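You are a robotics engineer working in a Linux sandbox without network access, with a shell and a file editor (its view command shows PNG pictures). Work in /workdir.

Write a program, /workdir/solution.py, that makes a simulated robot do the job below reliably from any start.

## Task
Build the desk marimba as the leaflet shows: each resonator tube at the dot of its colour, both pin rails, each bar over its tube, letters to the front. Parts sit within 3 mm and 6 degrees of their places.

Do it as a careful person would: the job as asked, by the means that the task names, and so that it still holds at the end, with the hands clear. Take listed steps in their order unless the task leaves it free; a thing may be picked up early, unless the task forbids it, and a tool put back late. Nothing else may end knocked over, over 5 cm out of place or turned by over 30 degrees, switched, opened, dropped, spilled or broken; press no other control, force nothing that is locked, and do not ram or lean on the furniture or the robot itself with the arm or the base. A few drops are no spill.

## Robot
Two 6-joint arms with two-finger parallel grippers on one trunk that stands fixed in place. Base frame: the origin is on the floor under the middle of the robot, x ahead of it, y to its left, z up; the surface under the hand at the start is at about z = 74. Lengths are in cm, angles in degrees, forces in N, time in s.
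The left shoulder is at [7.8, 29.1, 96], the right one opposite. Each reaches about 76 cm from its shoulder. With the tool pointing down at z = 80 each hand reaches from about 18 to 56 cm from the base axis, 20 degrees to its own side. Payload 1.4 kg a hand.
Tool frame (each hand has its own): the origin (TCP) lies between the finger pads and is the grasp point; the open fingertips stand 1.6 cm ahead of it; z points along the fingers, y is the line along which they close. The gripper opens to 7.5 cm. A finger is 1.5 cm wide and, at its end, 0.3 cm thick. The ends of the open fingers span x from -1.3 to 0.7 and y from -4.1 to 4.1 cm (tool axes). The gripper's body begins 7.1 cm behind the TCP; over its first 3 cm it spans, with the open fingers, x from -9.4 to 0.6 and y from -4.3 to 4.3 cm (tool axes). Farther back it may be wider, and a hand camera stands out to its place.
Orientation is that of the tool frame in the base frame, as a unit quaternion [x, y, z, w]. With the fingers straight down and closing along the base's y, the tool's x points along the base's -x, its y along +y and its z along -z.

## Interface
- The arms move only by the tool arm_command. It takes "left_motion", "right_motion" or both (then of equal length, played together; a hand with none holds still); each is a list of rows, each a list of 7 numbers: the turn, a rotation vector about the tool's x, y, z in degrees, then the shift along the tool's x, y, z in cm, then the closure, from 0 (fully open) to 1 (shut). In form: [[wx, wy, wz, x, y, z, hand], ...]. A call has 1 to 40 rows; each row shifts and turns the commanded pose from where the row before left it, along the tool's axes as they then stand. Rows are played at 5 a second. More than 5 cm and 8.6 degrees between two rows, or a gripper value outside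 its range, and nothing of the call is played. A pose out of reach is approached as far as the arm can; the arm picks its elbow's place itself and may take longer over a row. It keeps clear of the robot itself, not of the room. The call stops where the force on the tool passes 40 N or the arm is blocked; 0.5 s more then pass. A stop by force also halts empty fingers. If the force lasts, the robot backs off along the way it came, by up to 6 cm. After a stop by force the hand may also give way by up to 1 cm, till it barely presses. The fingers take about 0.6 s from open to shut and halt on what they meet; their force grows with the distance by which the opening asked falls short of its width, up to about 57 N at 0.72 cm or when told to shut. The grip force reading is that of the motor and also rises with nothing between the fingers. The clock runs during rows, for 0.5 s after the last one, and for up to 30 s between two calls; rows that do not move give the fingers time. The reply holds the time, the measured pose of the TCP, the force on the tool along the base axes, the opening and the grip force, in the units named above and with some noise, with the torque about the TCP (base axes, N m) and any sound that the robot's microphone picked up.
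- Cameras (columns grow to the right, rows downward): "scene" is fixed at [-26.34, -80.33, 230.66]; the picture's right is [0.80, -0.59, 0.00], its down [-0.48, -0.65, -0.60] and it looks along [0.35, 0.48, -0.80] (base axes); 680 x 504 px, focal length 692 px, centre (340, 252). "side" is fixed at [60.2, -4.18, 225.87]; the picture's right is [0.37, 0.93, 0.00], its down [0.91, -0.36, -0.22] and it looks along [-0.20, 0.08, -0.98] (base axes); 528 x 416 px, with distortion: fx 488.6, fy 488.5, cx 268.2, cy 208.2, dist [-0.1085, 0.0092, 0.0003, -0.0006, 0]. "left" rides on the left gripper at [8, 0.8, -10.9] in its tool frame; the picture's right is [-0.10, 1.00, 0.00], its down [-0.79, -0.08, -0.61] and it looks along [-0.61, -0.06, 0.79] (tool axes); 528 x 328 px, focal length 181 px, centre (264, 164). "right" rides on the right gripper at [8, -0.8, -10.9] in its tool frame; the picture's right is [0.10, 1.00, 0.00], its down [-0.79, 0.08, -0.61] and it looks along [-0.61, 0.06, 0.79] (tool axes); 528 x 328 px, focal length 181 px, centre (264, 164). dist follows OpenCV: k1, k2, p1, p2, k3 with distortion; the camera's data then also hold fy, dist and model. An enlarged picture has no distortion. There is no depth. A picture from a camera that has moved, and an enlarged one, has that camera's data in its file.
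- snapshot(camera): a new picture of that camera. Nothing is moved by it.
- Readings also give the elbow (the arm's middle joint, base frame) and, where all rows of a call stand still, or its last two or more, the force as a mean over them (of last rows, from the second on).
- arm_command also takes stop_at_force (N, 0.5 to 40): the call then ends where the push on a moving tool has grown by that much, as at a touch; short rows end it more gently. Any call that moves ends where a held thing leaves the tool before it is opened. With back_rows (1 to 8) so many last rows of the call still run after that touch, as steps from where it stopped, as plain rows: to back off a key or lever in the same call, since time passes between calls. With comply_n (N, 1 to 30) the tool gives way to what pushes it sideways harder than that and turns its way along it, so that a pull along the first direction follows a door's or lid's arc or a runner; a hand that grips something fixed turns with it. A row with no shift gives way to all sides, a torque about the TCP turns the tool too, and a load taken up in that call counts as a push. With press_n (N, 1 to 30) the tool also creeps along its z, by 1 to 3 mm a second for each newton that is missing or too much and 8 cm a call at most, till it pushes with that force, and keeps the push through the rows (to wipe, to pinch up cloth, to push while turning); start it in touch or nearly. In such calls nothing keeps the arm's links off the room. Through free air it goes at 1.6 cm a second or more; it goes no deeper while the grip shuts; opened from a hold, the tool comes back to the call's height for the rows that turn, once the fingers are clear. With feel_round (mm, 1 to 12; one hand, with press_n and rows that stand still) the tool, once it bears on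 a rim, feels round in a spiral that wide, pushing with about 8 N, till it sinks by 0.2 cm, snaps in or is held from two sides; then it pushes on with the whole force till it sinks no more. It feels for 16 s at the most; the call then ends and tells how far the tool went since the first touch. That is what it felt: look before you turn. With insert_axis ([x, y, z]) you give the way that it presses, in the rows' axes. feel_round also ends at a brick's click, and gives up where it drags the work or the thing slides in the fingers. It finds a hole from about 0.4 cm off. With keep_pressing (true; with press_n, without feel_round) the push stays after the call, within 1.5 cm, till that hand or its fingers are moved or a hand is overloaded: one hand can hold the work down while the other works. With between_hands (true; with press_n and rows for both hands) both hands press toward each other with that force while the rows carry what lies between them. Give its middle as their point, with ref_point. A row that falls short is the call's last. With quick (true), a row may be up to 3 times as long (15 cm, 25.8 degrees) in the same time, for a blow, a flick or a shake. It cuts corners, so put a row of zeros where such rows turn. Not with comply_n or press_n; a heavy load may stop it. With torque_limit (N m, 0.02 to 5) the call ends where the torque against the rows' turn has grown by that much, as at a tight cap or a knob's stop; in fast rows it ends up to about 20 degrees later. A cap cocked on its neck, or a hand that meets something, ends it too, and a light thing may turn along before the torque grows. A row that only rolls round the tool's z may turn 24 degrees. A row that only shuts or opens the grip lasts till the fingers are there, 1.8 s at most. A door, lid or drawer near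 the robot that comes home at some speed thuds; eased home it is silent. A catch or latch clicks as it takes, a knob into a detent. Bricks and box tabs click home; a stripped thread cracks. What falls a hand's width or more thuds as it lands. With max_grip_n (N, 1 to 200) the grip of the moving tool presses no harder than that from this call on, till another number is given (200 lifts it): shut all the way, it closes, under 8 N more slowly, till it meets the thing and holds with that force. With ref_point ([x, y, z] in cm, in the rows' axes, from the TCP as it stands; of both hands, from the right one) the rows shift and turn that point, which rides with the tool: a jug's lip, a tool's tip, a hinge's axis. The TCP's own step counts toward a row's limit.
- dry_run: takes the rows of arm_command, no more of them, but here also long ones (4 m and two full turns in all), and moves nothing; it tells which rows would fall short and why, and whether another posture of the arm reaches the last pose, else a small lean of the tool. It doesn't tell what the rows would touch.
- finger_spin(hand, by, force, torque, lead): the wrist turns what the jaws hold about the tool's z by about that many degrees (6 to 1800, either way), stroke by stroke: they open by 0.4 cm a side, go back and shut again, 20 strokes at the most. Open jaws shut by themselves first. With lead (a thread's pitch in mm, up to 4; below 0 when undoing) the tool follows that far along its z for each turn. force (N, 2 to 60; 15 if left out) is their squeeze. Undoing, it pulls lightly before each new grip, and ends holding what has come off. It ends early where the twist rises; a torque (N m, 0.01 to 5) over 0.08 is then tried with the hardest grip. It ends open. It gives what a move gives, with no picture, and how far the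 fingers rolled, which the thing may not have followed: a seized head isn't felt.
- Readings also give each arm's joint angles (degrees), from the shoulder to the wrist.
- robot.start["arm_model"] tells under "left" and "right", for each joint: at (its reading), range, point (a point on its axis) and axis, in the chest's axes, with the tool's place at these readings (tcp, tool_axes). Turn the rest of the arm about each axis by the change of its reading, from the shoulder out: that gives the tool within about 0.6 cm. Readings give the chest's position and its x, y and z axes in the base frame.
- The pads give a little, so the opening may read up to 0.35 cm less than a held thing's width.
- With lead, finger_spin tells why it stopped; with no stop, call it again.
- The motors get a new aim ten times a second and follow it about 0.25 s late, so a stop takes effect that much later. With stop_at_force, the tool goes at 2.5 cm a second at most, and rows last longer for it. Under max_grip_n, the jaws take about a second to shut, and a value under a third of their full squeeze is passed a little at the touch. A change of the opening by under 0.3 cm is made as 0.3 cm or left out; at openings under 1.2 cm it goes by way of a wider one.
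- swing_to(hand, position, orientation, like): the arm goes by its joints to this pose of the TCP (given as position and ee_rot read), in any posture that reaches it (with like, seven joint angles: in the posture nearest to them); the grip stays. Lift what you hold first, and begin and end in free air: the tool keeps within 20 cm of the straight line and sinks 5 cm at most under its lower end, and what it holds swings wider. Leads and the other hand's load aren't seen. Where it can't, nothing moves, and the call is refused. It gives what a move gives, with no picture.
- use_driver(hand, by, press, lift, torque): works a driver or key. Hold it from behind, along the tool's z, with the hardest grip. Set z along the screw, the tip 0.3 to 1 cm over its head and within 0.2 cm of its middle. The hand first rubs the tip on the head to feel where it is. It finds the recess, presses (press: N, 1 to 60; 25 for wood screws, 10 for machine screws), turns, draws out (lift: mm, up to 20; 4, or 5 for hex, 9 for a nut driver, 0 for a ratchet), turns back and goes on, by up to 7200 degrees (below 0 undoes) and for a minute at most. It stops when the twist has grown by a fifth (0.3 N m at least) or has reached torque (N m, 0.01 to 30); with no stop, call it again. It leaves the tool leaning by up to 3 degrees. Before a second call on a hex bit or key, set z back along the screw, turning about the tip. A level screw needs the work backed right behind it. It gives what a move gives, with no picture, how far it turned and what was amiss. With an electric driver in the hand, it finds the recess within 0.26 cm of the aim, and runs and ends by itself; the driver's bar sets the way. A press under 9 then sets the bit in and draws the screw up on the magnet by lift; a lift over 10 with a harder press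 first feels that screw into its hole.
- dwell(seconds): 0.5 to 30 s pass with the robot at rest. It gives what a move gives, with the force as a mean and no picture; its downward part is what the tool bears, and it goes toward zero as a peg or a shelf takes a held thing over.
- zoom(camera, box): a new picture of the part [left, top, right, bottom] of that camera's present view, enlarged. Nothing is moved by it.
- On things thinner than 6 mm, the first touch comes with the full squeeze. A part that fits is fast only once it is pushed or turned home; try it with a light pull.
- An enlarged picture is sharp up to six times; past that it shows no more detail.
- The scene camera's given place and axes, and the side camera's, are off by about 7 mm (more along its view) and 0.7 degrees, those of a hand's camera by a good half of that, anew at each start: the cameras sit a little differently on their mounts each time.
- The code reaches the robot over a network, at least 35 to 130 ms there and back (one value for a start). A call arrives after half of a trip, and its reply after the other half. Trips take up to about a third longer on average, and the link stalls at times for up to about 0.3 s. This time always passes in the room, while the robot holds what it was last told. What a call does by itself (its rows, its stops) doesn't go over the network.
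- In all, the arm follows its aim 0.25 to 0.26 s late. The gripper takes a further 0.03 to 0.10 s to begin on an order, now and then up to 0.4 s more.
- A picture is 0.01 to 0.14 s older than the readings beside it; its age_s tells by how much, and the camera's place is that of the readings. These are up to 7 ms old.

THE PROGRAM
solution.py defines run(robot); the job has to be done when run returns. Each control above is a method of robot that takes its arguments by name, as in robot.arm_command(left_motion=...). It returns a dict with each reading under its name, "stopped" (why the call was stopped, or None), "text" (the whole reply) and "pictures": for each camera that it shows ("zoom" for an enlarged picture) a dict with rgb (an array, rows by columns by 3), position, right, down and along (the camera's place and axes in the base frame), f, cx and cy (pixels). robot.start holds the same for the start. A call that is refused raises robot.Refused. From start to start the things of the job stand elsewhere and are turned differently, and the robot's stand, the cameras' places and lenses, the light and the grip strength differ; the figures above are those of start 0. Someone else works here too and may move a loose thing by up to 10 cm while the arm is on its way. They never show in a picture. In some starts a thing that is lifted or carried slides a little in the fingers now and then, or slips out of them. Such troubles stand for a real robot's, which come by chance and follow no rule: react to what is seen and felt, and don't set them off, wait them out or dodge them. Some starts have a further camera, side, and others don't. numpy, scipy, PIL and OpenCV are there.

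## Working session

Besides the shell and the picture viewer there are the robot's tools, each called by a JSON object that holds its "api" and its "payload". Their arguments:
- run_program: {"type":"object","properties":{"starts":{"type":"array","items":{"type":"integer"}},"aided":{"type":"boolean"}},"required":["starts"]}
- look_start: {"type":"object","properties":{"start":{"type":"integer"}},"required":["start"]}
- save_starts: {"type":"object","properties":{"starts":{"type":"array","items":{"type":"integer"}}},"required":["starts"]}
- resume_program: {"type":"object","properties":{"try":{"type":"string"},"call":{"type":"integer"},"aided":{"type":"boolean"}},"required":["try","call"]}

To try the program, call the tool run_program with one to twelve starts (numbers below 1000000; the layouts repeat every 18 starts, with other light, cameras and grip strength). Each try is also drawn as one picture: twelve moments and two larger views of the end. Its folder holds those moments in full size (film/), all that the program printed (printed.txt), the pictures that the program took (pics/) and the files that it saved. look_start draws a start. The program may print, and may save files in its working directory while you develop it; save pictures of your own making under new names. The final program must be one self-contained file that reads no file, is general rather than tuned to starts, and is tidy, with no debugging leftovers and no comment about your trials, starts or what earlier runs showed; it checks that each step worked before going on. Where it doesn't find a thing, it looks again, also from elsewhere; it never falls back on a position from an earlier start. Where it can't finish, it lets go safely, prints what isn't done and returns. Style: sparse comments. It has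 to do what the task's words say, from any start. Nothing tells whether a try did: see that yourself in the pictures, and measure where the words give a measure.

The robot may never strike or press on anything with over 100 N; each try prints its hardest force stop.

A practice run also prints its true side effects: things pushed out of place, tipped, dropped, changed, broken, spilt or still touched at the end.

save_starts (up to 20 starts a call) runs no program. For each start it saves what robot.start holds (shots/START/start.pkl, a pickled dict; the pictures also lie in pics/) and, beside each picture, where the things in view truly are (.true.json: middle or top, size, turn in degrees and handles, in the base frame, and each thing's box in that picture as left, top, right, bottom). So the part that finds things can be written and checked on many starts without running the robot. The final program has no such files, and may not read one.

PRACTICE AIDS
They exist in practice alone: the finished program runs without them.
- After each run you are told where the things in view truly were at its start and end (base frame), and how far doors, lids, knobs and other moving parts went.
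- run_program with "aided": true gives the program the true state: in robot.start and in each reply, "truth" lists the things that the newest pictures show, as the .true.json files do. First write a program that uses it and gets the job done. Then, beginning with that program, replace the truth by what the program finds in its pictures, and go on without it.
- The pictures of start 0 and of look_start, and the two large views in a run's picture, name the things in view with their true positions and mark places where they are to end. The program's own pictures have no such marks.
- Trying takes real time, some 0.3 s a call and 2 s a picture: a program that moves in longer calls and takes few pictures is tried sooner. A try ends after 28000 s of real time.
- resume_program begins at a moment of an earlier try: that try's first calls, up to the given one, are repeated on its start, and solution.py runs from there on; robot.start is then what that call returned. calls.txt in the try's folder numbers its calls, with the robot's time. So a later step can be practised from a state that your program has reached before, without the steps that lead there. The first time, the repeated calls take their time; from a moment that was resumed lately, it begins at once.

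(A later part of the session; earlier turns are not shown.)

```bash
cd /workdir && sed -n 420,860p solution.py
```

```text
Edges = namedtuple("Edges", "points normals inner outer clean body worth")


def visible_edges(view, bodies, others):
    """Points on the bodies' edges that part two materials; clean ones have no other edge close by.

    Bodies and others are lists of (solids, pose); others only hide or back the edges.
    The points of a long edge are worth less each, as they tend to be mistaken together.
    """
    eye = view.pose[:3, 3]
    placed = [(solid, pose) for solids, pose in bodies for solid in solids]
    lines = [(apply(pose, middles), directions @ pose[:3, :3].T, np.full(len(middles), number))
             for number, (solid, pose) in enumerate(placed)
             for middles, directions in outline(solid, apply(inverse(pose), eye))]
    points, pieces, owners = map(np.concatenate, zip(*lines))
    line = np.repeat(np.arange(len(lines)), [len(middles) for middles, _, _ in lines])
    pixels = view.project(points)
    strokes = 100 * (view.project(points + 0.01 * pieces) - pixels)
    keep = np.diff(np.cumsum(norm(strokes) * view.sees(pixels)) // 3.5, prepend=0) > 0
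    points, pixels, owners, line = points[keep], pixels[keep], owners[keep], line[keep]
    normals = unit(strokes[keep])[:, ::-1] * (1, -1)
    rays = view.rays(np.vstack([pixels + s * normals for s in (-2.0, -0.3, 0.3, 2.0)]))
    depth, material, owner = (table.reshape(4, -1) for table in trace([*bodies, *others], eye, rays))
    flip = owner[1] != owners
    normals[flip] *= -1
    for table in (depth, material, owner):
        table[:, flip] = table[::-1, flip]
    own_depth = (points - eye) @ view.pose[:3, 2]
    keep = ((owner[1] == owners) & CONTRAST[material[0], material[3]] & CONTRAST[material[1], material[2]]
            & (depth[1] > own_depth - 0.6) & (depth[2] > own_depth - 0.3)
            & view.sees(pixels - 4 * normals) & view.sees(pixels + 4 * normals))
    clean = (material[0] == material[1]) & (material[2] == material[3])
    body = np.repeat(np.arange(len(bodies)), [len(solids) for solids, _ in bodies])[owners]
    worth = 1.5 / (1 + np.bincount(line, keep)[line] / 16)
    return Edges(*(column[keep] for column in (points, normals, material[0], material[3], clean, body, worth)))


def match_edges(view, edges, reach):
    """Offset along each normal, in pixels, of the matching edge, and how sure the match is."""
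    pixels, normals = view.project(edges.points), edges.normals
    steps = np.arange(-reach - 3, reach + 4.0)
    line = pixels[:, None] + steps[:, None] * normals[:, None]
    along = (normals[:, ::-1] * (1, -1))[:, None]
    rgb = (view.colours(line - along) + view.colours(line) + view.colours(line + along)) / 3
    shades = shade(rgb)
    own, other = likeness(*shades, edges.inner[:, None]), likeness(*shades, edges.outer[:, None])
    inside = own / (own + other + 0.003)
    outside = (other + 0.001) / (own + other + 0.003)
    slope = norm(rgb[:, 2:] - rgb[:, :-2])
    contrast = slope / (norm(rgb[:, 2:] + rgb[:, :-2]) / 2 + 0.1)
    left, mid, right = slope[:, 1:-3], slope[:, 2:-2], slope[:, 3:-1]
    seen = view.sees(line)
    typical = np.maximum(inside[:, 1:-5], inside[:, :-6]) * np.maximum(outside[:, 5:-1], outside[:, 6:])
    # Sheen and exposure change a colour, but hardly the way in which it differs from its neighbour.
    found, known = (np.stack([chroma.real, chroma.imag, 0.15 * brightness], -1)
                    for chroma, brightness in (shades, (SATURATION * HUE_AXIS, BRIGHTNESS)))
    expected = unit(known[edges.inner] - known[edges.outer])
    agreement = (unit(found[:, 1:-5] - found[:, 5:-1]) * expected[:, None]).sum(-1)
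    sure = (np.maximum(typical, 0.3 * np.maximum(agreement, 0) ** 4) * np.tanh(contrast[:, 2:-2] / 0.2)
            * ((mid >= left) & (mid > right) & seen[:, :-6] & seen[:, 6:]))
    best = np.argmax(sure * np.exp(-0.7 * (steps[3:-3] / reach) ** 2), 1)
    at = np.arange(len(best)), best
    fine = 0.5 * (right[at] - left[at]) / np.maximum(2 * mid[at] - left[at] - right[at], 1e-6)
    return steps[3:-3][best] + np.clip(fine, -0.5, 0.5), sure[at]


def edge_terms(pose, view, edges, local, target, sure, reach, tighten, plays):
    """Per edge point: how it moves with the pose, its error, its weight, whether it is in place, its body."""
    points, blur = apply(pose, local), np.where(edges.clean, 0, 1.2)
    error = ((target - view.project(points)) * edges.normals).sum(1)
    q = (points - view.pose[:3, 3]) @ view.pose[:3, :3]
    pull = np.c_[edges.normals, -(edges.normals * q[:, :2]).sum(1) / q[:, 2]] * (view.f / q[:, 2:])
    pull = pull @ view.pose[:3, :3].T
    spread = np.hypot(max(0.6, tighten * reach), blur)
    weight = edges.worth * sure / (1 + (error / spread) ** 2) ** 1.5 / (1 + spread ** 2 + 2 * blur)
    weight *= np.where(edges.inner < len(COLOURS), 1 + min(tighten * reach, 3) ** 2, 1)
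    close = (sure > 0) & (np.abs(error) < np.hypot(np.maximum(1, (0.07 + plays[edges.body]) * view.f / q[:, 2]), blur))
    return np.c_[np.radians(np.cross(points - pose[:3, 3], pull)), pull], error, weight, close, edges.body


def hue_votes(matches):
    """How many of the kit's colours show inside the edges as they should, less those that show otherwise."""
    chroma = np.zeros(len(HUE), complex)
    for view, edges, *_ in matches:
        inside = view.rgb[view.cells(view.project(edges.points) - 2 * edges.normals)]
        np.add.at(chroma, edges.inner, shade(inside)[0])
    shown = np.flatnonzero(abs(chroma[:len(COLOURS)]) > 0.4)
    hues = (chroma[shown, None] / HUE_AXIS[:len(COLOURS)]).real.argmax(1)
    return 2 * (hues == shown).sum() - len(shown)


Fit = namedtuple("Fit", "pose quality count score spread hues")


def fit(views, bodies, pose, loose, others, search):
    """Refines the pose of joined bodies, each given as (solids, place, play), by their edges.

    loose gives the doubt in the starting pose about (degrees) and along (cm) its own axes.
    Quality is the share of the expected edges that was found in place, and is low as well
    if those are missing that fix the body in some one direction. Score is the number found
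    less the number missing, and spread the pose's covariance.
    """
    start, plays = pose, np.array([play for _, _, play in bodies])
    axes = np.kron(np.eye(2), pose[:3, :3]) / loose
    weight = axes @ axes.T
    for span in [s for s in (search, search, search / 2, search / 4) if s > 0.2] + [0.2, 0.15]:
        placed, matches = [(solids, pose @ at) for solids, at, _ in bodies], []
        for view in views:
            edges = visible_edges(view, placed, others)
            if len(edges.points):
                scale = view.f / np.median((edges.points - view.pose[:3, 3]) @ view.pose[:3, 2])
                reach = int(np.clip(span * scale, 3, 45))
                offset, sure = match_edges(view, edges, reach)
                target = view.project(edges.points) + offset[:, None] * edges.normals
                matches.append((view, edges, apply(inverse(pose), edges.points), target, sure * (sure > 0.12), reach))
        if sum(np.count_nonzero(match[4]) for match in matches) < 8:
            return Fit(pose, 0.0, 0, 0, None, 0)
        for tighten in (0.6, 0.4, 0.25, 0.15, 0.15):
            drift = np.r_[turn_of(pose[:3, :3] @ start[:3, :3].T), pose[:3, 3] - start[:3, 3]]
            terms = map(np.concatenate, zip(*(edge_terms(pose, *match, tighten, plays) for match in matches)))
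            rows, errors, weights, close, owners = terms
            lhs, rhs = weight.copy(), -weight @ drift
            for owner in np.unique(owners):
                own = owners == owner
                weighted = rows[own].T * weights[own]
                give = np.eye(6) + weighted @ rows[own] * (plays[owner] * np.array([4, 4, 4, 1, 1, 0.5])) ** 2
                weighted = np.linalg.solve(give, weighted)
                lhs, rhs = lhs + weighted @ rows[own], rhs + weighted @ errors[own]
            change = np.linalg.solve(lhs, rhs)
            pose = rigid(turn(change[:3]) @ pose[:3, :3], pose[:3, 3] + change[3:])
    worth = np.concatenate([edges.worth for _, edges, *_ in matches])
    pulls = unit(rows[:, 3:])[:, :2] * np.sqrt(worth)[:, None]
    shares = np.linalg.solve(pulls.T @ pulls + 2 * np.eye(2), pulls[close].T @ pulls[close] + 1.3 * np.eye(2))
    quality = min(np.average(close, weights=worth), 1.4 * np.linalg.eigvals(shares).real.min())
    return Fit(pose, quality, len(close), worth @ (2 * close - 1), np.linalg.inv(lhs), hue_votes(matches))


def probes(solids, rest):
    """Points on top of a resting body, by material, and points just beside it."""
    corners = apply(rest, corners_of(solids))
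    low, high = corners.min(0) - 1.5, corners.max(0) + 1.5
    xs, ys = np.arange(low[0], high[0], 0.2), np.arange(low[1], high[1], 0.2)
    eye = 2000 * UP
    rays = unit(grid(xs, ys, [0]) - eye)
    depth, material, _ = trace([(solids, rest)], eye, rays)
    plain = np.isin(material, (GREY, METAL))
    points = eye + rays * np.where(plain, np.median(depth[~plain]), depth)[:, None]
    away = cv2.distanceTransform(plain.reshape(len(xs), -1).astype(np.uint8), cv2.DIST_L2, 3).ravel()
    rng = np.random.default_rng(0)
    groups = {m: rng.permutation(points[material == m])[:int(2 * np.sqrt((material == m).sum()))]
              for m in np.unique(material) if m not in (GREY, METAL, BORE, BRASS)}
    return groups, rng.permutation(points[(away > 3) & (away < 6)])[:40]


def candidates(view, solids, rest, key, allowed, most):
    """Likely poses of a body that lies as in rest, but anywhere and turned any way."""
    groups, beside = probes(solids, rest)
    anchor = groups[key][np.argmin(norm(groups[key] - groups[key].mean(0)))]
    seeds = view.at_height(np.argwhere((view.shares[key] > 0.4) & (view.free > 0))[:, ::-1] + 0.5, anchor[2])
    seeds = seeds[allowed(seeds)]
    for cell in (0.3, 0.5, 0.8, 1.2, 2.0):
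        seeds = seeds[np.unique(np.round(seeds[:, :2] / cell), axis=0, return_index=True)[1]]
        if len(seeds) < 350:
            break
    if not len(seeds):
        return []
    own = np.minimum(view.shares[list(groups)].sum(0), 1)
    tests = [(points, view.shares[m], np.sqrt(len(points))) for m, points in groups.items()]
    tests.append((beside, 1 - own, 5.0))
    yaws = np.arange(0, 360, np.degrees(0.5 / norm(beside - anchor).max()))
    scores = np.zeros((len(yaws), len(seeds)))
    for score, yaw in zip(scores, yaws):
        rot = turn(0, 0, yaw)
        for points, share, weight in tests:
            cells = view.cells(view.project(seeds[:, None] + (points - anchor) @ rot.T))
            score += weight * np.log(np.where(view.free[cells], share[cells], 0.3).mean(1) + 0.05)
    scores = np.exp(scores / sum(t[2] for t in tests))
    poses, extent = [], np.abs(corners_of(solids)).max(0) + 0.8
    for flat in np.argsort(-scores, axis=None)[:3000]:
        i, j = np.unravel_index(flat, scores.shape)
        if scores[i, j] < 0.35 or len(poses) >= most:
            break
        rot = turn(0, 0, yaws[i])
        pose = rigid(rot, seeds[j] - rot @ anchor) @ rest
        if all((np.abs(apply(inverse(other), pose[:3, 3])) > extent).any() for other in poses):
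            poses.append(pose)
            if 45 < lean(rest) < 135:
                poses.append(turned(pose, turn(0, 0, 180), seeds[j]))
    return poses


# ---------------------------------------------------------------- the arms' geometry

HANDS = ("left", "right")
SIDE = {"left": 1, "right": -1}
UPPER_ARM, FOREARM, WRIST_LINK, ELBOW_STRAIGHT = 26.4, 25.23, 7.4, 13.77
WRIST = np.array([-4.4, 0, -16.63])
CAMERA_BLOCK = np.array([8.8, 0, -12.3])
ARM_BASE = {hand: np.array([6.0, 30.0 * SIDE[hand], 96.0]) for hand in HANDS}
BASE_PLATE = np.array([(-16.4, -42.3, 78.4), (16.4, 42.3, 84.7)])
FULL_GAP = 7.5


def joint_angles(hand, poses):
    """Swing, shoulder, elbow, wrist pitch, wrist yaw and roll for tool poses (..., 4, 4)."""
    x, y, z = (poses[..., :3, i] for i in range(3))
    wrist = poses[..., :3, 3] + poses[..., :3, :3] @ WRIST - ARM_BASE[hand]
    out = unit(wrist * (1, 1, 0))
    pitch = np.arctan2((z * out).sum(-1), z[..., 2]) % (2 * np.pi)
    r = (wrist * out).sum(-1) - 2.0 - WRIST_LINK * np.sin(pitch)
    h = wrist[..., 2] - WRIST_LINK * np.cos(pitch)
    cosine = (r * r + h * h - UPPER_ARM ** 2 - FOREARM ** 2) / (2 * UPPER_ARM * FOREARM)
    bend = np.arccos(np.clip(cosine, -1, 1))
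    shoulder = np.arctan2(r, h) - np.arctan2(FOREARM * np.sin(bend), UPPER_ARM + FOREARM * np.cos(bend))
    elbow = bend + np.radians(ELBOW_STRAIGHT)
    hinge = -np.cos(pitch)[..., None] * out + np.sin(pitch)[..., None] * UP
    return np.degrees(np.stack([
        np.arctan2(out[..., 1], out[..., 0]), shoulder, elbow - np.maximum(cosine - 1, 0),
        pitch - shoulder - elbow, np.arcsin(np.clip((z * np.cross(UP, out)).sum(-1), -1, 1)),
        np.arctan2((hinge * y).sum(-1), -(hinge * x).sum(-1))], -1))


def reach_margin(hand, poses):
    """Degrees that the tightest joint has left, or their like in stretch; below zero is out of reach."""
    q = joint_angles(hand, poses)
    joints = np.minimum(q - (-120, -40, 0, -88, -70, -118), (120, 118, 168, 88, 70, 118) - q).min(-1)
    slack = (UPPER_ARM + FOREARM) * (1 - np.cos(np.radians(q[..., 2] - ELBOW_STRAIGHT) / 2)) - 0.6
    tip = poses[..., :2, 3] - ARM_BASE[hand][:2]
    apart = np.minimum(norm(tip) - 11, norm(tip + poses[..., :2, :3] @ CAMERA_BLOCK) - 9)
    return np.minimum(joints, 5 * np.minimum(slack, apart))


def plate_room(points):
    return norm(points - np.clip(points, *BASE_PLATE))


def sight_room(tools, spots):
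    """By how much the hand camera's line of sight to a spot passes the robot's base plate."""
    eyes = tools[..., :3, 3] + tools[..., :3, :3] @ CAMERA_BLOCK
    return np.min([plate_room(eyes + share * (spots - eyes)) for share in np.linspace(0.1, 0.8, 12)], 0)


def run_up(hand, pose):
    """A pose just above, from which every joint turns past its friction on the way down."""
    nudged = np.array([pose @ rigid(turn(step[:3]), step[3:]) for step in 0.01 * np.eye(6)])
    slopes = (joint_angles(hand, nudged) - joint_angles(hand, pose)) / 0.01
    step = np.linalg.lstsq(slopes.T, (-0.35, -1.2, -1.8, 3.0, 0.8, 0.8), rcond=None)[0].clip(-2.5, 2.5)
    return pose @ rigid(turn(step[:3]), step[3:])


def crossing(hand, start, end):
    """Poses along a straight way on which the wrist's joints turn evenly, and so within their range."""
    ends = joint_angles(hand, np.array([start, end]))
    wrists = np.c_[ends[:, 1:4].sum(1), -ends[:, 4], ends[:, 5]]
    count = 2 + int(max(norm(end[:3, 3] - start[:3, 3]) / 3, norm(wrists[1] - wrists[0]) / 6))
    poses = []
    for at, angles in zip(np.linspace(start[:3, 3], end[:3, 3], count), np.linspace(*wrists, count)):
        rot, out = Rotation.from_euler("YXZ", angles, degrees=True).as_matrix(), (at - ARM_BASE[hand])[:2]
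        aside = np.degrees(np.arcsin(np.clip(rot[1] @ WRIST / norm(out), -1, 1)))
        poses.append(rigid(turn(0, 0, heading(out) + aside) @ rot, at))
    return poses


def wrist_motor(hand, poses):
    """Points near the end of the motor that stands out from the wrist, for each tool pose."""
    wrist = carry(poses, [WRIST])[:, 0]
    side = unit(np.cross(UP, wrist - ARM_BASE[hand]))
    hinge = unit(np.cross(poses[:, :3, 2], side))
    return wrist[:, None] + grid([8.3], (-2, 0, 2), (-2, 0, 2)) @ np.stack([hinge, side, np.cross(hinge, side)], 1)


def finger(side, gap, faces=(0, 1)):
    """Points on a finger's inner (0) and outer (1) face, in the tool frame."""
    levels = (-7.0, -5.5, -4.0, -2.0, 0.0, 1.5)
    points = []
    for z in (1.5, 1.0, 0.5, *range(0, -8, -1)):
        back = np.interp(z, levels, (-9.5, -8.4, -5.2, -3.2, -1.9, -1.2))
        thickness = np.interp(z, levels, (2.5, 2.5, 1.7, 0.9, 0.6, 0.3))
        points.append(grid(np.linspace(back, 0.65, 5), [side * (gap / 2 + f * thickness) for f in faces], [z]))
    return np.vstack(points)


def gripper(gap):
    """Points on the outside of the hand, in the tool frame."""
    return np.vstack([finger(-1, gap, [1]), finger(1, gap, [1]),
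                      grid(np.linspace(-9.4, 0.6, 4), np.linspace(-4.3, 4.3, 4), [-7.1]),
                      grid((-9.4, 0.6), (-4.3, 4.3), [-9]), *(ring(-4.4, 0, z, 5, 6) for z in (-14, -19, -24)),
                      CAMERA_BLOCK + grid((-1.4, 1.4), (-2, 2), (-1.4, 1.4)), [(4, 0, -11)]])


# ---------------------------------------------------------------- driving an arm

# Parts of a hand camera's field: left, top, right, bottom.
WHOLE, MIDDLE, FINGERTIPS = (0, 0, 1, 1), (0.17, 0, 0.83, 0.66), (0.32, 0.28, 0.68, 0.64)
HALVES = (0, 0, 0.6, 0.6), (0.4, 0, 1, 0.6)


class Setback(Exception):
    """A step did not work out."""


class Arm:
    """One arm and its camera. Poses are true ones: the readings' tilt and height errors are learnt."""

    def __init__(self, robot, hand):
        self.robot, self.hand = robot, hand
        self.note(robot.start)
        picture = robot.start["pictures"].get(hand) or self.picture(WHOLE)
        self.size = picture["rgb"].shape[1::-1]
        axes = Rotation.from_matrix(np.transpose([picture[k] for k in ("right", "down", "along")]))
        self.mount = inverse(self.reading) @ rigid(axes.as_matrix(), picture["position"])
        self.white = np.percentile(picture["rgb"], 85, axis=(0, 1))
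        self.home = rigid(pointing(0), (26, 38 * SIDE[hand], 98))
        self.opening, self.held, self.grip = FULL_GAP, None, None
        self.postures, self.errors, self.weights = np.zeros((0, 6)), np.zeros((0, 3)), np.zeros((0, 3))

    def note(self, reply):
        rot = Rotation.from_quat(reply[f"{self.hand}_ee_rot"]).as_matrix()
        self.reading = rigid(rot, reply[f"{self.hand}_position"])
        self.gap = reply[f"{self.hand}_finger_gap"]
        self.force = np.array(reply[f"{self.hand}_ft_force"])

    def kinship(self, postures):
        return 1 + np.exp(-0.5 * (norm(postures[..., None, :] - self.postures) / 70) ** 2)

    def corrected(self, poses, sign=1):
        """True poses for readings or, with sign -1, the readings that give true poses."""
        q = joint_angles(self.hand, poses)
        error = sign * self.kinship(q) @ self.weights
        tilt = Rotation.from_rotvec(q[..., :1] * UP, degrees=True).apply(error * (1, 1, 0))
        poses = poses.copy()
        poses[..., :3, :3] = Rotation.from_rotvec(tilt, degrees=True).as_matrix() @ poses[..., :3, :3]
        poses[..., 2, 3] += error[..., 2]
        return poses

    def learn(self, change):
        """Takes in that the hand is truly tilted about x and y, and higher, by so much more."""
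        q = joint_angles(self.hand, self.reading)
        error = self.kinship(q) @ self.weights + turn(0, 0, -q[0]) @ change
        apart = norm(self.postures - q) > 8
        self.postures, self.errors = np.vstack([self.postures[apart], q]), np.vstack([self.errors[apart], error])
        noise = np.diag(np.r_[np.full(apart.sum(), 0.02), 1e-5])
        self.weights = np.linalg.solve(self.kinship(self.postures) + noise, self.errors)

    @property
    def pose(self):
        return self.corrected(self.reading)

    def margin(self, poses):
        """Both the true joints and their readings have to stay in range."""
        return np.minimum(reach_margin(self.hand, poses), reach_margin(self.hand, self.corrected(poses, -1)))

    def within_reach(self, pose, margin=2):
        """The pose, moved toward or away from the arm's base as little as is needed to reach it."""
        out = unit((apply(pose, WRIST) - ARM_BASE[self.hand]) * (1, 1, 0))
        shifts = np.arange(-25, 25, 0.25)
        poses = np.array([shifted(pose, s * out) for s in shifts])
        return poses[np.argmax(np.minimum(self.margin(poses), margin) - 0.01 * np.abs(shifts))]

    def play(self, steps, rest=1, **options):
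        closure = max(1 - self.opening / FULL_GAP, 0)
        steps = np.diff(np.cumsum([np.zeros(6), *steps, *np.zeros((rest, 6))], 0).round(2), axis=0)
        rows = [[*step, float(closure)] for step in steps.round(2).tolist()]
        for first in range(0, len(rows), 40):
            reply = self.robot.arm_command(**{f"{self.hand}_motion": rows[first:first + 40]}, **options)
            self.note(reply)
            if self.held:
                self.held.pose = self.pose @ self.grip
                if self.gap < 0.6 * self.held.width:
                    part, self.held = self.held, None
                    raise Setback(f"the {part.name} slipped out")
            if reply["stopped"] and "stop_at_force" in options:
                return
            if reply["stopped"]:
                raise Setback(f"the {self.hand} arm was stopped: {reply['stopped']}")

    def follow(self, poses, pace=3.2, **options):
        steps, last = [], self.reading
        for pose in poses:
            start, aim = last, self.corrected(pose, -1)
            whole = inverse(start) @ aim
            count = 1 + int(max(norm(whole[:3, 3]), norm(turn_of(whole)) / 2.5) / pace)
            for i in range(count):
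                reached = blend(start, aim, (i + 1) / count)
                step, last = inverse(last) @ reached, reached
                steps.append([*turn_of(step), *step[:3, 3]])
        self.play(steps, **options)

    def settle(self, target, points, within, rounds=3):
        """Comes down to the target, always the same way so that friction acts alike, till the points are there."""
        start = run_up(self.hand, target)
        for _ in range(rounds):
            self.follow([start, start, target], 0.7)
            off = apply(self.pose, points) - apply(target, points)
            if norm(off * (1, 1, 0.4)).max() < within:
                break

    @property
    def outside(self):
        """Points on the hand and on what it holds, in the tool frame."""
        points = gripper(max(self.gap, self.opening))
        return np.vstack([points, apply(self.grip, self.held.shell)]) if self.held else points

    def over(self, pose, height, room=None):
        """A pose so much higher, within reach and, the higher the more, clear of the robot's base plate."""
        room = min(0.45 * height, 2.2) if room is None else room
        points = apply(raised(pose, height), self.outside)
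        out = next((x for x in np.arange(0, 8, 0.25) if plate_room(points + (x, 0, 0)).min() >= room), 8)
        return self.within_reach(shifted(pose, (out, 0, height)), min(2 * room - 2, 2))

    def travel(self, target, level):
        """Goes up until all is above the level, then across, to as near over the target as the arm gets."""
        def lack(pose):
            return max(0, level - apply(pose, self.outside)[:, 2].min())

        up = lack(self.pose)
        rise = [self.over(self.pose, height) for height in (*np.arange(3, up, 3), up)]
        end = self.over(target, lack(target), 2.2)
        across = [self.within_reach(raised(pose, lack(pose))) for pose in crossing(self.hand, rise[-1], end)]
        self.follow(rise[:-1] + across)
        if norm(self.pose[:3, 3] - end[:3, 3]) > 1:
            self.follow([end])
        if norm(self.pose[:3, 3] - end[:3, 3]) > 4:
            raise Setback(f"the {self.hand} arm fell short")

    def swing_home(self):
        aim = self.corrected(self.home, -1)
        self.note(self.robot.swing_to(hand=self.hand, position=aim[:3, 3].tolist(),
                                      orientation=Rotation.from_matrix(aim[:3, :3]).as_quat().tolist()))

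    def open_to(self, gap):
        self.opening, self.held = min(gap, FULL_GAP), None
        self.play([], rest=3)

    def shut(self, force=40):
        self.opening = 0.0
        self.play([], rest=6, max_grip_n=force)

    def picture(self, crop):
        if crop == WHOLE:
            return self.robot.snapshot(camera=self.hand)["pictures"][self.hand]
```

```bash
cd /workdir && sed -n 860,1280p solution.py
```

```text
            return self.robot.snapshot(camera=self.hand)["pictures"][self.hand]
        corners = [round(share * side) for share, side in zip(crop, 2 * self.size)]
        return self.robot.zoom(camera=self.hand, box=corners)["pictures"]["zoom"]

    def look(self, *crops):
        """Views of the given parts of the camera's field."""
        tool = self.pose
        pad = grid((-0.15, 0.15), (-0.1, 0.1), (0.2,))
        hidden = [(finger(side, self.gap)[:, None] + pad).reshape(-1, 3) for side in (-1, 1)]
        hidden = [apply(tool, points) for points in hidden + [grid((-9.4, 1.5), (-4.8, 4.8), (-6.5, -12))]]
        return [View(self.picture(crop), tool @ self.mount, self.white, hidden) for crop in crops]

    def calibrate(self):
        """Finds the camera's white from the table and its place on the hand from the fingertips."""
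        whites, brightest = [], 0
        for tilt, inward in ((30, 15), (-12, 15), (15, 7), (0, 0)):
            place = self.home[:3, 3] + (tilt / 4, -SIDE[self.hand] * inward, 0)
            self.travel(rigid(pointing(0, tilt), place), TABLE + 18)
            view = self.look(WHOLE)[0]
            pixels = view.project(grid(np.arange(26, 52.0), SIDE[self.hand] * np.arange(10, 44.0), [TABLE]))
            colours = view.rgb[view.cells(pixels[view.sees(pixels)])] * self.white
            whites.append(np.median(colours[colours.sum(1) >= np.percentile(colours.sum(1), 60)], 0))
            close = self.picture(FINGERTIPS)
            brightest = np.maximum(brightest, cv2.GaussianBlur(close["rgb"], (0, 0), 1))
        self.white = np.median(whites, 0)
        view = View({**close, "rgb": brightest}, self.mount, self.white)
        light = view.rgb.max(2)
        _, labels = cv2.connectedComponents((light < np.percentile(light, (8, 60)) @ (0.6, 0.4)).astype(np.uint8))
        lhs, rhs = np.zeros((3, 3)), np.zeros(3)
        for side, roots in zip((-1, 1), np.array_split(labels[-1], 2)):
            cells = np.argwhere(labels == np.bincount(roots[roots > 0], minlength=1).argmax())
            top = cells[cells[:, 0] < cells[:, 0].min() + 7]
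            ray = unit(view.rays(np.array([[top[:, 1].mean() + 0.5, top[:, 0].min()]]))[0])
            across = np.eye(3) - np.outer(ray, ray)
            lhs, rhs = lhs + across, rhs + across @ (0.5, side * (self.gap / 2 + 0.12), 1.5)
        place = np.linalg.lstsq(lhs, rhs, rcond=None)[0]
        if norm(place - self.mount[:3, 3]) < 2.6:
            self.mount[:3, 3] = place


# ---------------------------------------------------------------- what is where

RESTING = [0, 1, 5]
DESK_WIDTH = 117.0
GOOD = 0.74
ROBOT = [box(BLACK, 0, 0, *2 * BASE_PLATE[1, :2], *BASE_PLATE[:, 2])], np.eye(4)


def clearance(solid, points):
    """Distance of points from a solid and from the space under it."""
    flat = np.abs(points[..., :2] - (solid.x, solid.y))
    side = norm(flat) - solid.half[0] if solid.round else norm(np.maximum(flat - solid.half, 0))
    return np.hypot(np.maximum(side, 0), np.maximum(points[..., 2] - solid.high, 0))


def off_table(pose):
    """Tilt about x and y, and height over the table."""
    return np.r_[np.degrees(np.cross(UP, pose[:3, 2]))[:2], pose[2, 3] - TABLE]


def level_error(fits, pivot, doubt):
    """Tilt about the pivot and height by which things that stand on the table seem to be off it."""
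    error = np.zeros(3)
    for slack in (30, 10, 3, 1, 1):
        lhs, rhs = np.diag(1 / np.square(doubt)), np.zeros(3)
        for found in fits:
            if lean(found.pose) < 15:
                x, y, _ = np.radians(found.pose[:3, 3] - pivot)
                rows = np.array([(1, 0, 0), (0, 1, 0), (y, -x, 1)])
                weight = np.linalg.inv(found.spread[np.ix_(RESTING, RESTING)] + np.diag((0.1, 0.1, 0.006)))
                off = off_table(found.pose) - rows @ error
                weight /= (1 + off @ weight @ off / (12 * slack ** 2)) ** 2
                lhs, rhs = lhs + rows.T @ weight @ rows, rhs + rows.T @ weight @ off_table(found.pose)
        error = np.linalg.solve(lhs, rhs)
    return error


def grounded(pose, spread, rest=np.eye(4)):
    """The likeliest pose at rest on the table, unless the thing plainly lies higher or otherwise."""
    base, lever = pose @ inverse(rest), np.eye(6)
    lever[3:, :3] = np.radians(np.cross(np.eye(3), (base - pose)[:3, 3])).T
    spread = lever @ spread @ lever.T
    off, doubt = off_table(base), spread[np.ix_(RESTING, RESTING)]
    if lean(base) > 20 or off[2] > -0.3 and off @ np.linalg.solve(doubt + np.diag((2, 2, 0.05)), off) > 14:
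        return pose
    change = -spread[:, RESTING] @ np.linalg.solve(doubt + np.diag((0.02, 0.02, 0.001)), off)
    return planar(*(base[:2, 3] + change[3:5]), TABLE, heading(base[:3, 0]) + change[2]) @ rest


def best_of(fits):
    return max(filter(None, fits), key=lambda found: found.quality * found.count ** 0.15, default=None)


def bare_ends(views, bar, pose):
    """For a bar that seems to lie face down: 1 if both ends are seen to be bare, -1 if one shows a dot, else 0."""
    bare = {}
    for view, side in itertools.product(views, (-1, 1)):
        dot, wood = (view.project(apply(pose, ring(0, side * (bar.high[1] - y), 0, 0.7, 10))) for y in (1.7, 4.2))
        if view.sees(dot).all() and view.sees(wood).all():
            chroma, brightness = shade(np.median(view.rgb[view.cells(np.array([dot, wood]))], 1))
            bare[side] = abs(chroma[0] - chroma[1]) < 0.1 and brightness[0] < brightness[1] + 0.22
    return len(bare) // 2 if all(bare.values()) else -1


def streaks(views, tube, pose):
    """How streaky, like bare metal, the pictures are where the body of a tube seen from its side would be."""
    middles, shown = apply(pose, grid([0], [0], tube.entry - np.array([1, 1.35, 1.7]))), []
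    for view in views:
        across = unit(np.cross(pose[:3, 2], (view.pose - pose)[:3, 3]))
        pixels = view.project(middles[:, None] + np.outer(np.linspace(-1.8, 1.8, 13), across))
        (chroma, brightness), seen = shade(view.colours(pixels)), view.sees(pixels)
        grey = np.maximum(abs(chroma[:, 1:]), abs(chroma[:, :-1])) < 0.08
        shown.extend((grey * np.tanh(abs(np.diff(brightness)) / 0.15))[seen[:, 1:] & seen[:, :-1]])
    return (sum(shown) + 2) / (len(shown) + 8)


class Desk:
    """The map of the kit, kept up from the hands' pictures."""

    def __init__(self):
        self.frame = Frame()
        self.tubes, self.rails, self.bars = [*map(Tube, range(8))], [Rail(1), Rail(-1)], [*map(Bar, range(8))]
        self.parts = self.tubes + self.rails + self.bars
        self.area = self.wall = None

    def known(self, but=None):
        return [b for b in [self.frame, *self.parts] if b.pose is not None and b is not but]

    @property
    def ceiling(self):
        return TABLE + BOARD_TOP + PIN_TOP + (2 if any(rail.seated for rail in self.rails) else 1)

    def carried_by(self, body):
        return [part for part in self.parts if part.seated and body is self.frame]

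    def move(self, body, pose):
        body.pose = pose
        for part in self.carried_by(body):
            part.pose = pose @ part.seat

    def near_seat(self, part):
        return norm((self.frame.pose @ part.seat - part.pose)[:2, 3]) < 3

    def room(self, points, but=None):
        """Free distance round points, up to 4 cm."""
        room = np.minimum(plate_room(points), np.minimum(self.wall - points[..., 1], 4))
        for body in self.known(but):
            shell = apply(body.pose, body.shell)
            low, high = shell.min(0) - 4, shell.max(0) + 4
            near = (points[..., 0] > low[0]) & (points[..., 1] > low[1]) & (points < high).all(-1)
            local = apply(inverse(body.pose), points[near])
            if lean(body.pose) < 20:
                apart = np.min([clearance(s, local) for s in body.solids if s.high - s.low > 0.1], 0)
            else:
                apart = norm(local - np.clip(local, body.low, body.high))
            room[near] = np.minimum(room[near], apart)
        return room

    def supported(self, part, pose):
        shell = apply(pose, part.shell)
        return min(shell[:, 2].min() - TABLE, self.room(shell, part).min()) < 2.5

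    def refit(self, views, body, pose, loose, search):
        carried = self.carried_by(body)
        bodies = [(body.solids, np.eye(4), 0)]
        bodies += [(part.solids, part.seat, 0 if part in self.rails else 0.1) for part in carried]
        others = [(other.solids, other.pose) for other in self.known(body)
                  if other not in carried and not body.coincides(pose, other)]
        found = fit(views, bodies, pose, loose, [*others, ROBOT], search)
        return found

    def examine(self, views, body, guess, loose, search):
        """The body's fit near the guess, or None if it is not there."""
        found = self.refit(views, body, guess, loose, search)
        doubtful = body in self.rails or body is self.frame and not (found.quality > GOOD and found.hues > 0)
        # Pins and holes fit just as well a station farther on; only the ends and the colours tell.
        for step in (-PITCH, PITCH) if doubtful and found.quality > 0.3 else ():
            for _ in STATIONS:
                other = self.refit(views, body, found.pose @ planar(step, 0, 0), loose, 0.4)
                if other.score < found.score + 6 + 0.01 * found.count:
                    break
                found = other
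        to_eye = unit((views[0].pose - found.pose)[:3, 3])
        if body in self.tubes and 45 < lean(found.pose) < 135 and abs(found.pose[:3, 2] @ to_eye) < 0.4:
            flipped = found.pose @ rigid(turn(180, 0, 0), (2 * body.entry + COLLAR) * UP)
            if streaks(views, body, flipped) > 1.3 * streaks(views, body, found.pose):
                found = self.refit(views, body, flipped, loose, 0.4)
        if body in self.bars and lean(found.pose) > 90:
            found = found._replace(hues=bare_ends(views, body, found.pose) if found.quality > GOOD else -1)
        taken = any(body.coincides(found.pose, other) for other in self.known(body))
        if taken and found.quality > body.least_quality:
            if body in self.rails or lean(found.pose) > 90:
                return None
            found = self.refit(views, body, found.pose, loose, 0.4)
        own_colour = found.hues > 0 if taken else found.hues >= 0
        return found if own_colour and found.quality > body.least_quality and found.count >= body.least_edges else None

    def track(self, views, body):
        """The body's fit near where it was."""
        fits = []
        for yaw, search in ((0, 1.4), (5, 1.4), (-5, 1.4), (0, 2.8)):
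            guess = turned(body.pose, turn(0, 0, yaw), views[0].pose[:3, 3])
            fits += filter(None, [self.examine(views, body, guess, (4, 4, 5, 1.5, 1.5, 1), search)])
            if fits and fits[-1].quality > GOOD:
                break
        return max(fits, key=lambda found: found.quality, default=None)

    def detect(self, views, body, fallen=False):
        """The body's best fit anywhere in view; a fallen one may lie on its side or on the frame."""
        def on_desk(points):
            if fallen:
                near = (points[:, 2] < TABLE + PLATE_TOP + 0.4) | (self.room(points - 2 * UP, body) < 4)
            else:
                near = body.pose is None or norm(points - body.centre) < 15 + norm(body.high)
            return near & (points[:, 0] > 10) & (points[:, 0] < 75) & (norm(points - views[0].pose[:3, 3]) < 62)

        def credible(found):
            return (found.score > 0.7 * body.least_edges and (found.hues or body in self.rails)
                    and np.trace(found.spread[3:5, 3:5]) < 1 and found.pose[2, 3] > TABLE - 3
                    and (not fallen or self.supported(body, found.pose)))

        lies = [lie for lie in body.lies if fallen or not lie.then]
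        heights = (0, PLATE_TOP + 0.5, BOARD_TOP + PIN_TOP - 1) if fallen else (0,)
        guesses = [pose for lie, height in itertools.product(lies, heights) for pose in candidates(
            views[0], body.solids, raised(lie.rest, TABLE + height), lie.key, on_desk, 6 if lie.then else 3)]
        for bar in [part for part in self.carried_by(body) if isinstance(part, Bar)][::3]:
            guesses += [pose @ inverse(bar.seat) for pose in candidates(
                views[0], bar.solids, planar(0, 0, TABLE + bar.seat[2, 3]), bar.lies[0].key, on_desk, 1)]
        loose = (15, 15, 15, 2, 2, 2) if fallen else (4, 4, 5, 2, 2, 1.5)
        fits = filter(None, (self.examine(views, body, guess, loose, 0.9) for guess in guesses))
        return best_of(filter(credible, fits))

    def recover(self, views, part):
        """The best fit of a part that may have fallen."""
        kept = part.pose is not None and self.supported(part, part.pose) and self.track(views, part)
        return best_of([kept, self.detect(views, part), self.detect(views, part, fallen=True)])

    def sits(self, views, part):
        """Whether the part is in its seat, in views that the frame was just fitted to; None if it is hidden."""
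        seat = self.frame.pose @ part.seat
        found = self.refit(views, part, seat, (1, 1, 0.3, 0.05, 0.05, 0.3), 0.5)
        marks = part.feet + part.solids[0].high * UP
        off = apply(found.pose, marks) - apply(seat, marks)
        if 0 < found.count < part.least_edges:
            return None
        return bool(found.quality > 0.55 and found.hues >= 0 and norm(off).max() < 0.3)

    def observe(self, arm, views, wanted=(), fallen=False):
        """Updates the wanted bodies and those near the hand, levels the arm by them, returns those seen."""
        tcp = arm.pose[:3, 3]
        near = {}
        for body in self.known(arm.held):
            shell = apply(body.pose, body.shell)
            if not body.seated and views[0].sees(views[0].project(shell)).mean() > 0.3:
                near[body] = norm(shell - tcp).min()
        reach = 20 + 0.6 * (tcp[2] - TABLE)
        bodies = [*wanted, *(body for body in sorted(near, key=near.get)[:6] if near[body] < reach)]
        bodies += [rail for rail in self.rails if rail in near and set(wanted) & set(self.rails)]
        fits = {}
        lost = [body for body in wanted if fallen and body is not self.frame]
        for body in sorted(dict.fromkeys(bodies), key=lambda body: body.pose is None or body in lost):
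            if body in lost:
                found = self.recover(views, body)
            else:
                found = body.pose is not None and self.track(views, body) or self.detect(views, body)
            if found:
                fits[body] = found
                self.move(body, found.pose)
        error = level_error(fits.values(), tcp, (1.5, 1.5, 0.5) if len(arm.postures) > 2 else (4, 4, 1))
        mend = raised(turned(np.eye(4), turn(-error[0], -error[1], 0), tcp), -error[2])
        if fits:
            arm.learn(-error)
        for view in views:
            view.pose = arm.pose @ arm.mount
        if arm.held:
            arm.held.pose = arm.pose @ arm.grip
        for body, found in fits.items():
            body.pose = mend @ found.pose
            body.find_lie()
            self.move(body, grounded(body.pose, found.spread, body.lie.rest))
        return list(fits)


# ---------------------------------------------------------------- choosing grasps

EXTRA_STOP = 5.0


def elbow_room(desk, hand, part, tools, gap):
    """The hand's least clearance in each pose, as a multiple of how far off it may be there."""
    local = gripper(gap)
    points = carry(tools, local)
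    table = 3 * (points[..., 2] - TABLE) - 0.6 * np.maximum(norm(local) - 3, 0)
    room = np.minimum(desk.room(points, part), table)
    motor = 1.5 * (desk.room(wrist_motor(hand, tools), part).min(1) - 2)
    plate = 0.3 + 1.5 * plate_room(carry(tools, gripper(FULL_GAP))).min(1)
    return np.min([(room / (0.1 + 0.06 * norm(local - PAD))).min(1), motor, plate], 0)


def free_places(desk, part, rest, headings, most):
    """Poses among the kit in which the part can be put down to be taken anew, and their costs."""
    low, high = desk.area.min(0), desk.area.max(0)
    spots = [p for p in grid(np.arange(22, desk.frame.pose[0, 3], 3.5), np.arange(low[1], high[1], 6), [TABLE])
             if cv2.pointPolygonTest(desk.area, tuple(p[:2]), True) > 1]
    poses = np.array([planar(*spot, yaw) for spot in spots for yaw in headings]) @ rest
    points = carry(poses, part.shell[apply(rest, part.shell)[:, 2] < 0.5])
    room = np.min([desk.room(points, part), (high + 3 - points[..., :2]).min(-1),
                   (points[..., :2] - (BASE_PLATE[1, 0], low[1] - 3)).min(-1)], (0, 2))
    cost = 4 * (1 - room / 4) ** 2 + norm(poses[:, :2, 3] - (desk.frame.pose[:2, 3] - (18, 0))) / 25
    free = np.flatnonzero(room > 0.9)
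    best = free[np.argsort(cost[free])[:most]]
    return poses[best], cost[best]


def tipped(part, lie, angle):
    """The part's pose, from its pose at rest, when it is tipped over one of its lower edges."""
    rot = turn(angle, 0, 0)
    return turned(np.eye(4), rot, part.shell[np.argmin(part.shell @ (lie.rest[2, :3] @ rot))])


def lowering(part, tip, grasp):
    """Tool poses about a righted part, from touching down to letting go.

    A part that touches down steeply is laid flat over its lower edge while it swivels in the fingers.
    """
    first = tipped(part, part.lie.then, tip) @ grasp
    last, poses = rigid(pointing(heading(first[:3, 1]) - 90, 25)), [first]
    for share in np.linspace(0, 1, 13)[1:] if abs(tip) > 45 else ():
        rot = blend(first, last, share)[:3, :3]
        hold = apply(tipped(part, part.lie.then, tip * (1 - 0.98 * share)) @ grasp, PAD)
        poses.append(rigid(rot, hold - rot @ PAD))
    return np.array(poses)


Goal = namedtuple("Goal", "pose final tip")


class Route:
    """The cheapest way of a part, by either hand and with up to two stops on the table.

    It ends in the part's seat or, if the part has fallen over, where it is righted.
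    A makeshift's way ends at a stop of the main route.
    """

    def __init__(self, desk, arms, part, lie, main=None):
        self.desk, self.arms, self.part, self.lie, self.main = desk, arms, part, lie, main

    def strain(self, arm, tools, rise):
        """How hard it is for the arm to come down to each tool pose from rise above it; inf if it can't."""
        shape, tools = tools.shape[:-2], tools.reshape(-1, 4, 4)
        cost = np.full(len(tools), np.inf)
        index = np.flatnonzero((reach_margin(arm.hand, tools) > -10) & (SIDE[arm.hand] * tools[:, 1, 3] > -22))
        for chunk in np.array_split(index, 1 + len(index) // 1500) if len(index) else ():
            low = tools[chunk]
            margin = np.minimum(arm.margin(low), arm.margin(planar(0, 0, rise) @ low) + 2)
            chunk, low, margin = chunk[margin > 0], low[margin > 0], margin[margin > 0]
            room = elbow_room(self.desk, arm.hand, self.part, low, self.lie.width + 0.2)
            cost[chunk] = (6 * np.maximum(1 - margin / 15, 0) ** 2 + 7 * np.maximum(1 - room / 3, 0) ** 2
                           + np.where(room > 0.3, 0, np.where(room > 0, 15, np.inf))
                           + 2 * (sight_room(planar(0, 0, 2) @ low, low[:, :3, 3] - 3 * UP) < 0.8)
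                           + (norm(joint_angles(arm.hand, low)[:, 4:]) / 130) ** 2)
        return cost.reshape(shape)

    def strains(self, poses):
        """By arm, pose, spin and grasp."""
        tools = (poses[:, None] @ self.lie.spins)[:, :, None] @ self.lie.grasps
        return np.array([self.strain(arm, tools, 3) for arm in self.arms])

    @cached_property
    def places_to_right(self):
        return free_places(self.desk, self.part, self.lie.then.rest, range(0, 360, 15), 1200)

    @property
    def ends(self):
        if self.main:
            return self.main.stops[0], self.main.stops[1] + EXTRA_STOP
        if self.lie.then:
            return self.places_to_right
        return self.desk.frame.pose @ self.part.seat @ self.lie.spins, np.zeros(len(self.lie.spins))

    def end_strains(self, arm, grasps, slack):
        """By tip, end and grasp."""
        part, (ends, costs) = self.part, self.ends
        if not self.lie.then:
            return self.strain(arm, planar(0, 0, 0.5) @ ends[:, None] @ grasps, part.entry + slack)[None]
        table = np.zeros((len(self.lie.tips), len(ends), len(grasps)))
        for cost, tip in zip(table, self.lie.tips):
            way = np.stack([lowering(part, tip, grasp)[::4] for grasp in grasps], 1)
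            for tools, rise in zip(way, (self.desk.ceiling - TABLE + 3, 3, 3, 9) if len(way) > 1 else (9,)):
                live = np.isfinite(cost)
                cost[live] = np.maximum(cost[live], self.strain(arm, (ends[:, None] @ tools)[live], rise))
            cost += costs[:, None] + abs(tip) / 10
        return table

    @cached_property
    def to_end(self):
        """By arm and grasp."""
        return np.array([self.end_strains(arm, self.lie.grasps, 2).min((0, 1), initial=np.inf)
                         for arm in self.arms]) + self.lie.awkward

    @cached_property
    def stops(self):
        """The stops, the cost from each on, and by arm and grasp the cost by way of the best stop."""
        headings = range(0, 360 // len(self.lie.spins), 30)
        poses, cost = free_places(self.desk, self.part, self.lie.rest, headings, 40 + 15 * len(headings))
        there, rest = self.strains(poses).min(2), self.to_end
        for _ in range(2):
            onward = cost + EXTRA_STOP + (there + (self.lie.awkward + rest)[:, None]).min((0, 2))
            by_stop = (there + onward[:, None]).min(1, initial=np.inf)
            rest = np.minimum(self.to_end, by_stop)
        return poses, onward, by_stop

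    def first_grasp(self, used):
        """The cost, the arm, the part's pose in the spin that suits it, and the grasp; used ones are shunned."""
        poses, grasps = self.part.pose @ self.lie.spins, self.lie.grasps
        here = self.strains(self.part.pose[None])[:, 0] + self.lie.awkward
        for arm, tool in used:
            unlike = norm((poses[:, None] @ grasps - tool) @ np.r_[CAMERA_BLOCK, 1])
            here[self.arms.index(arm)] += 4 * np.exp(-(unlike / 4) ** 2)
        total = here + self.to_end[:, None]
        if total.min() > here.min() + self.to_end.min() + EXTRA_STOP:
```

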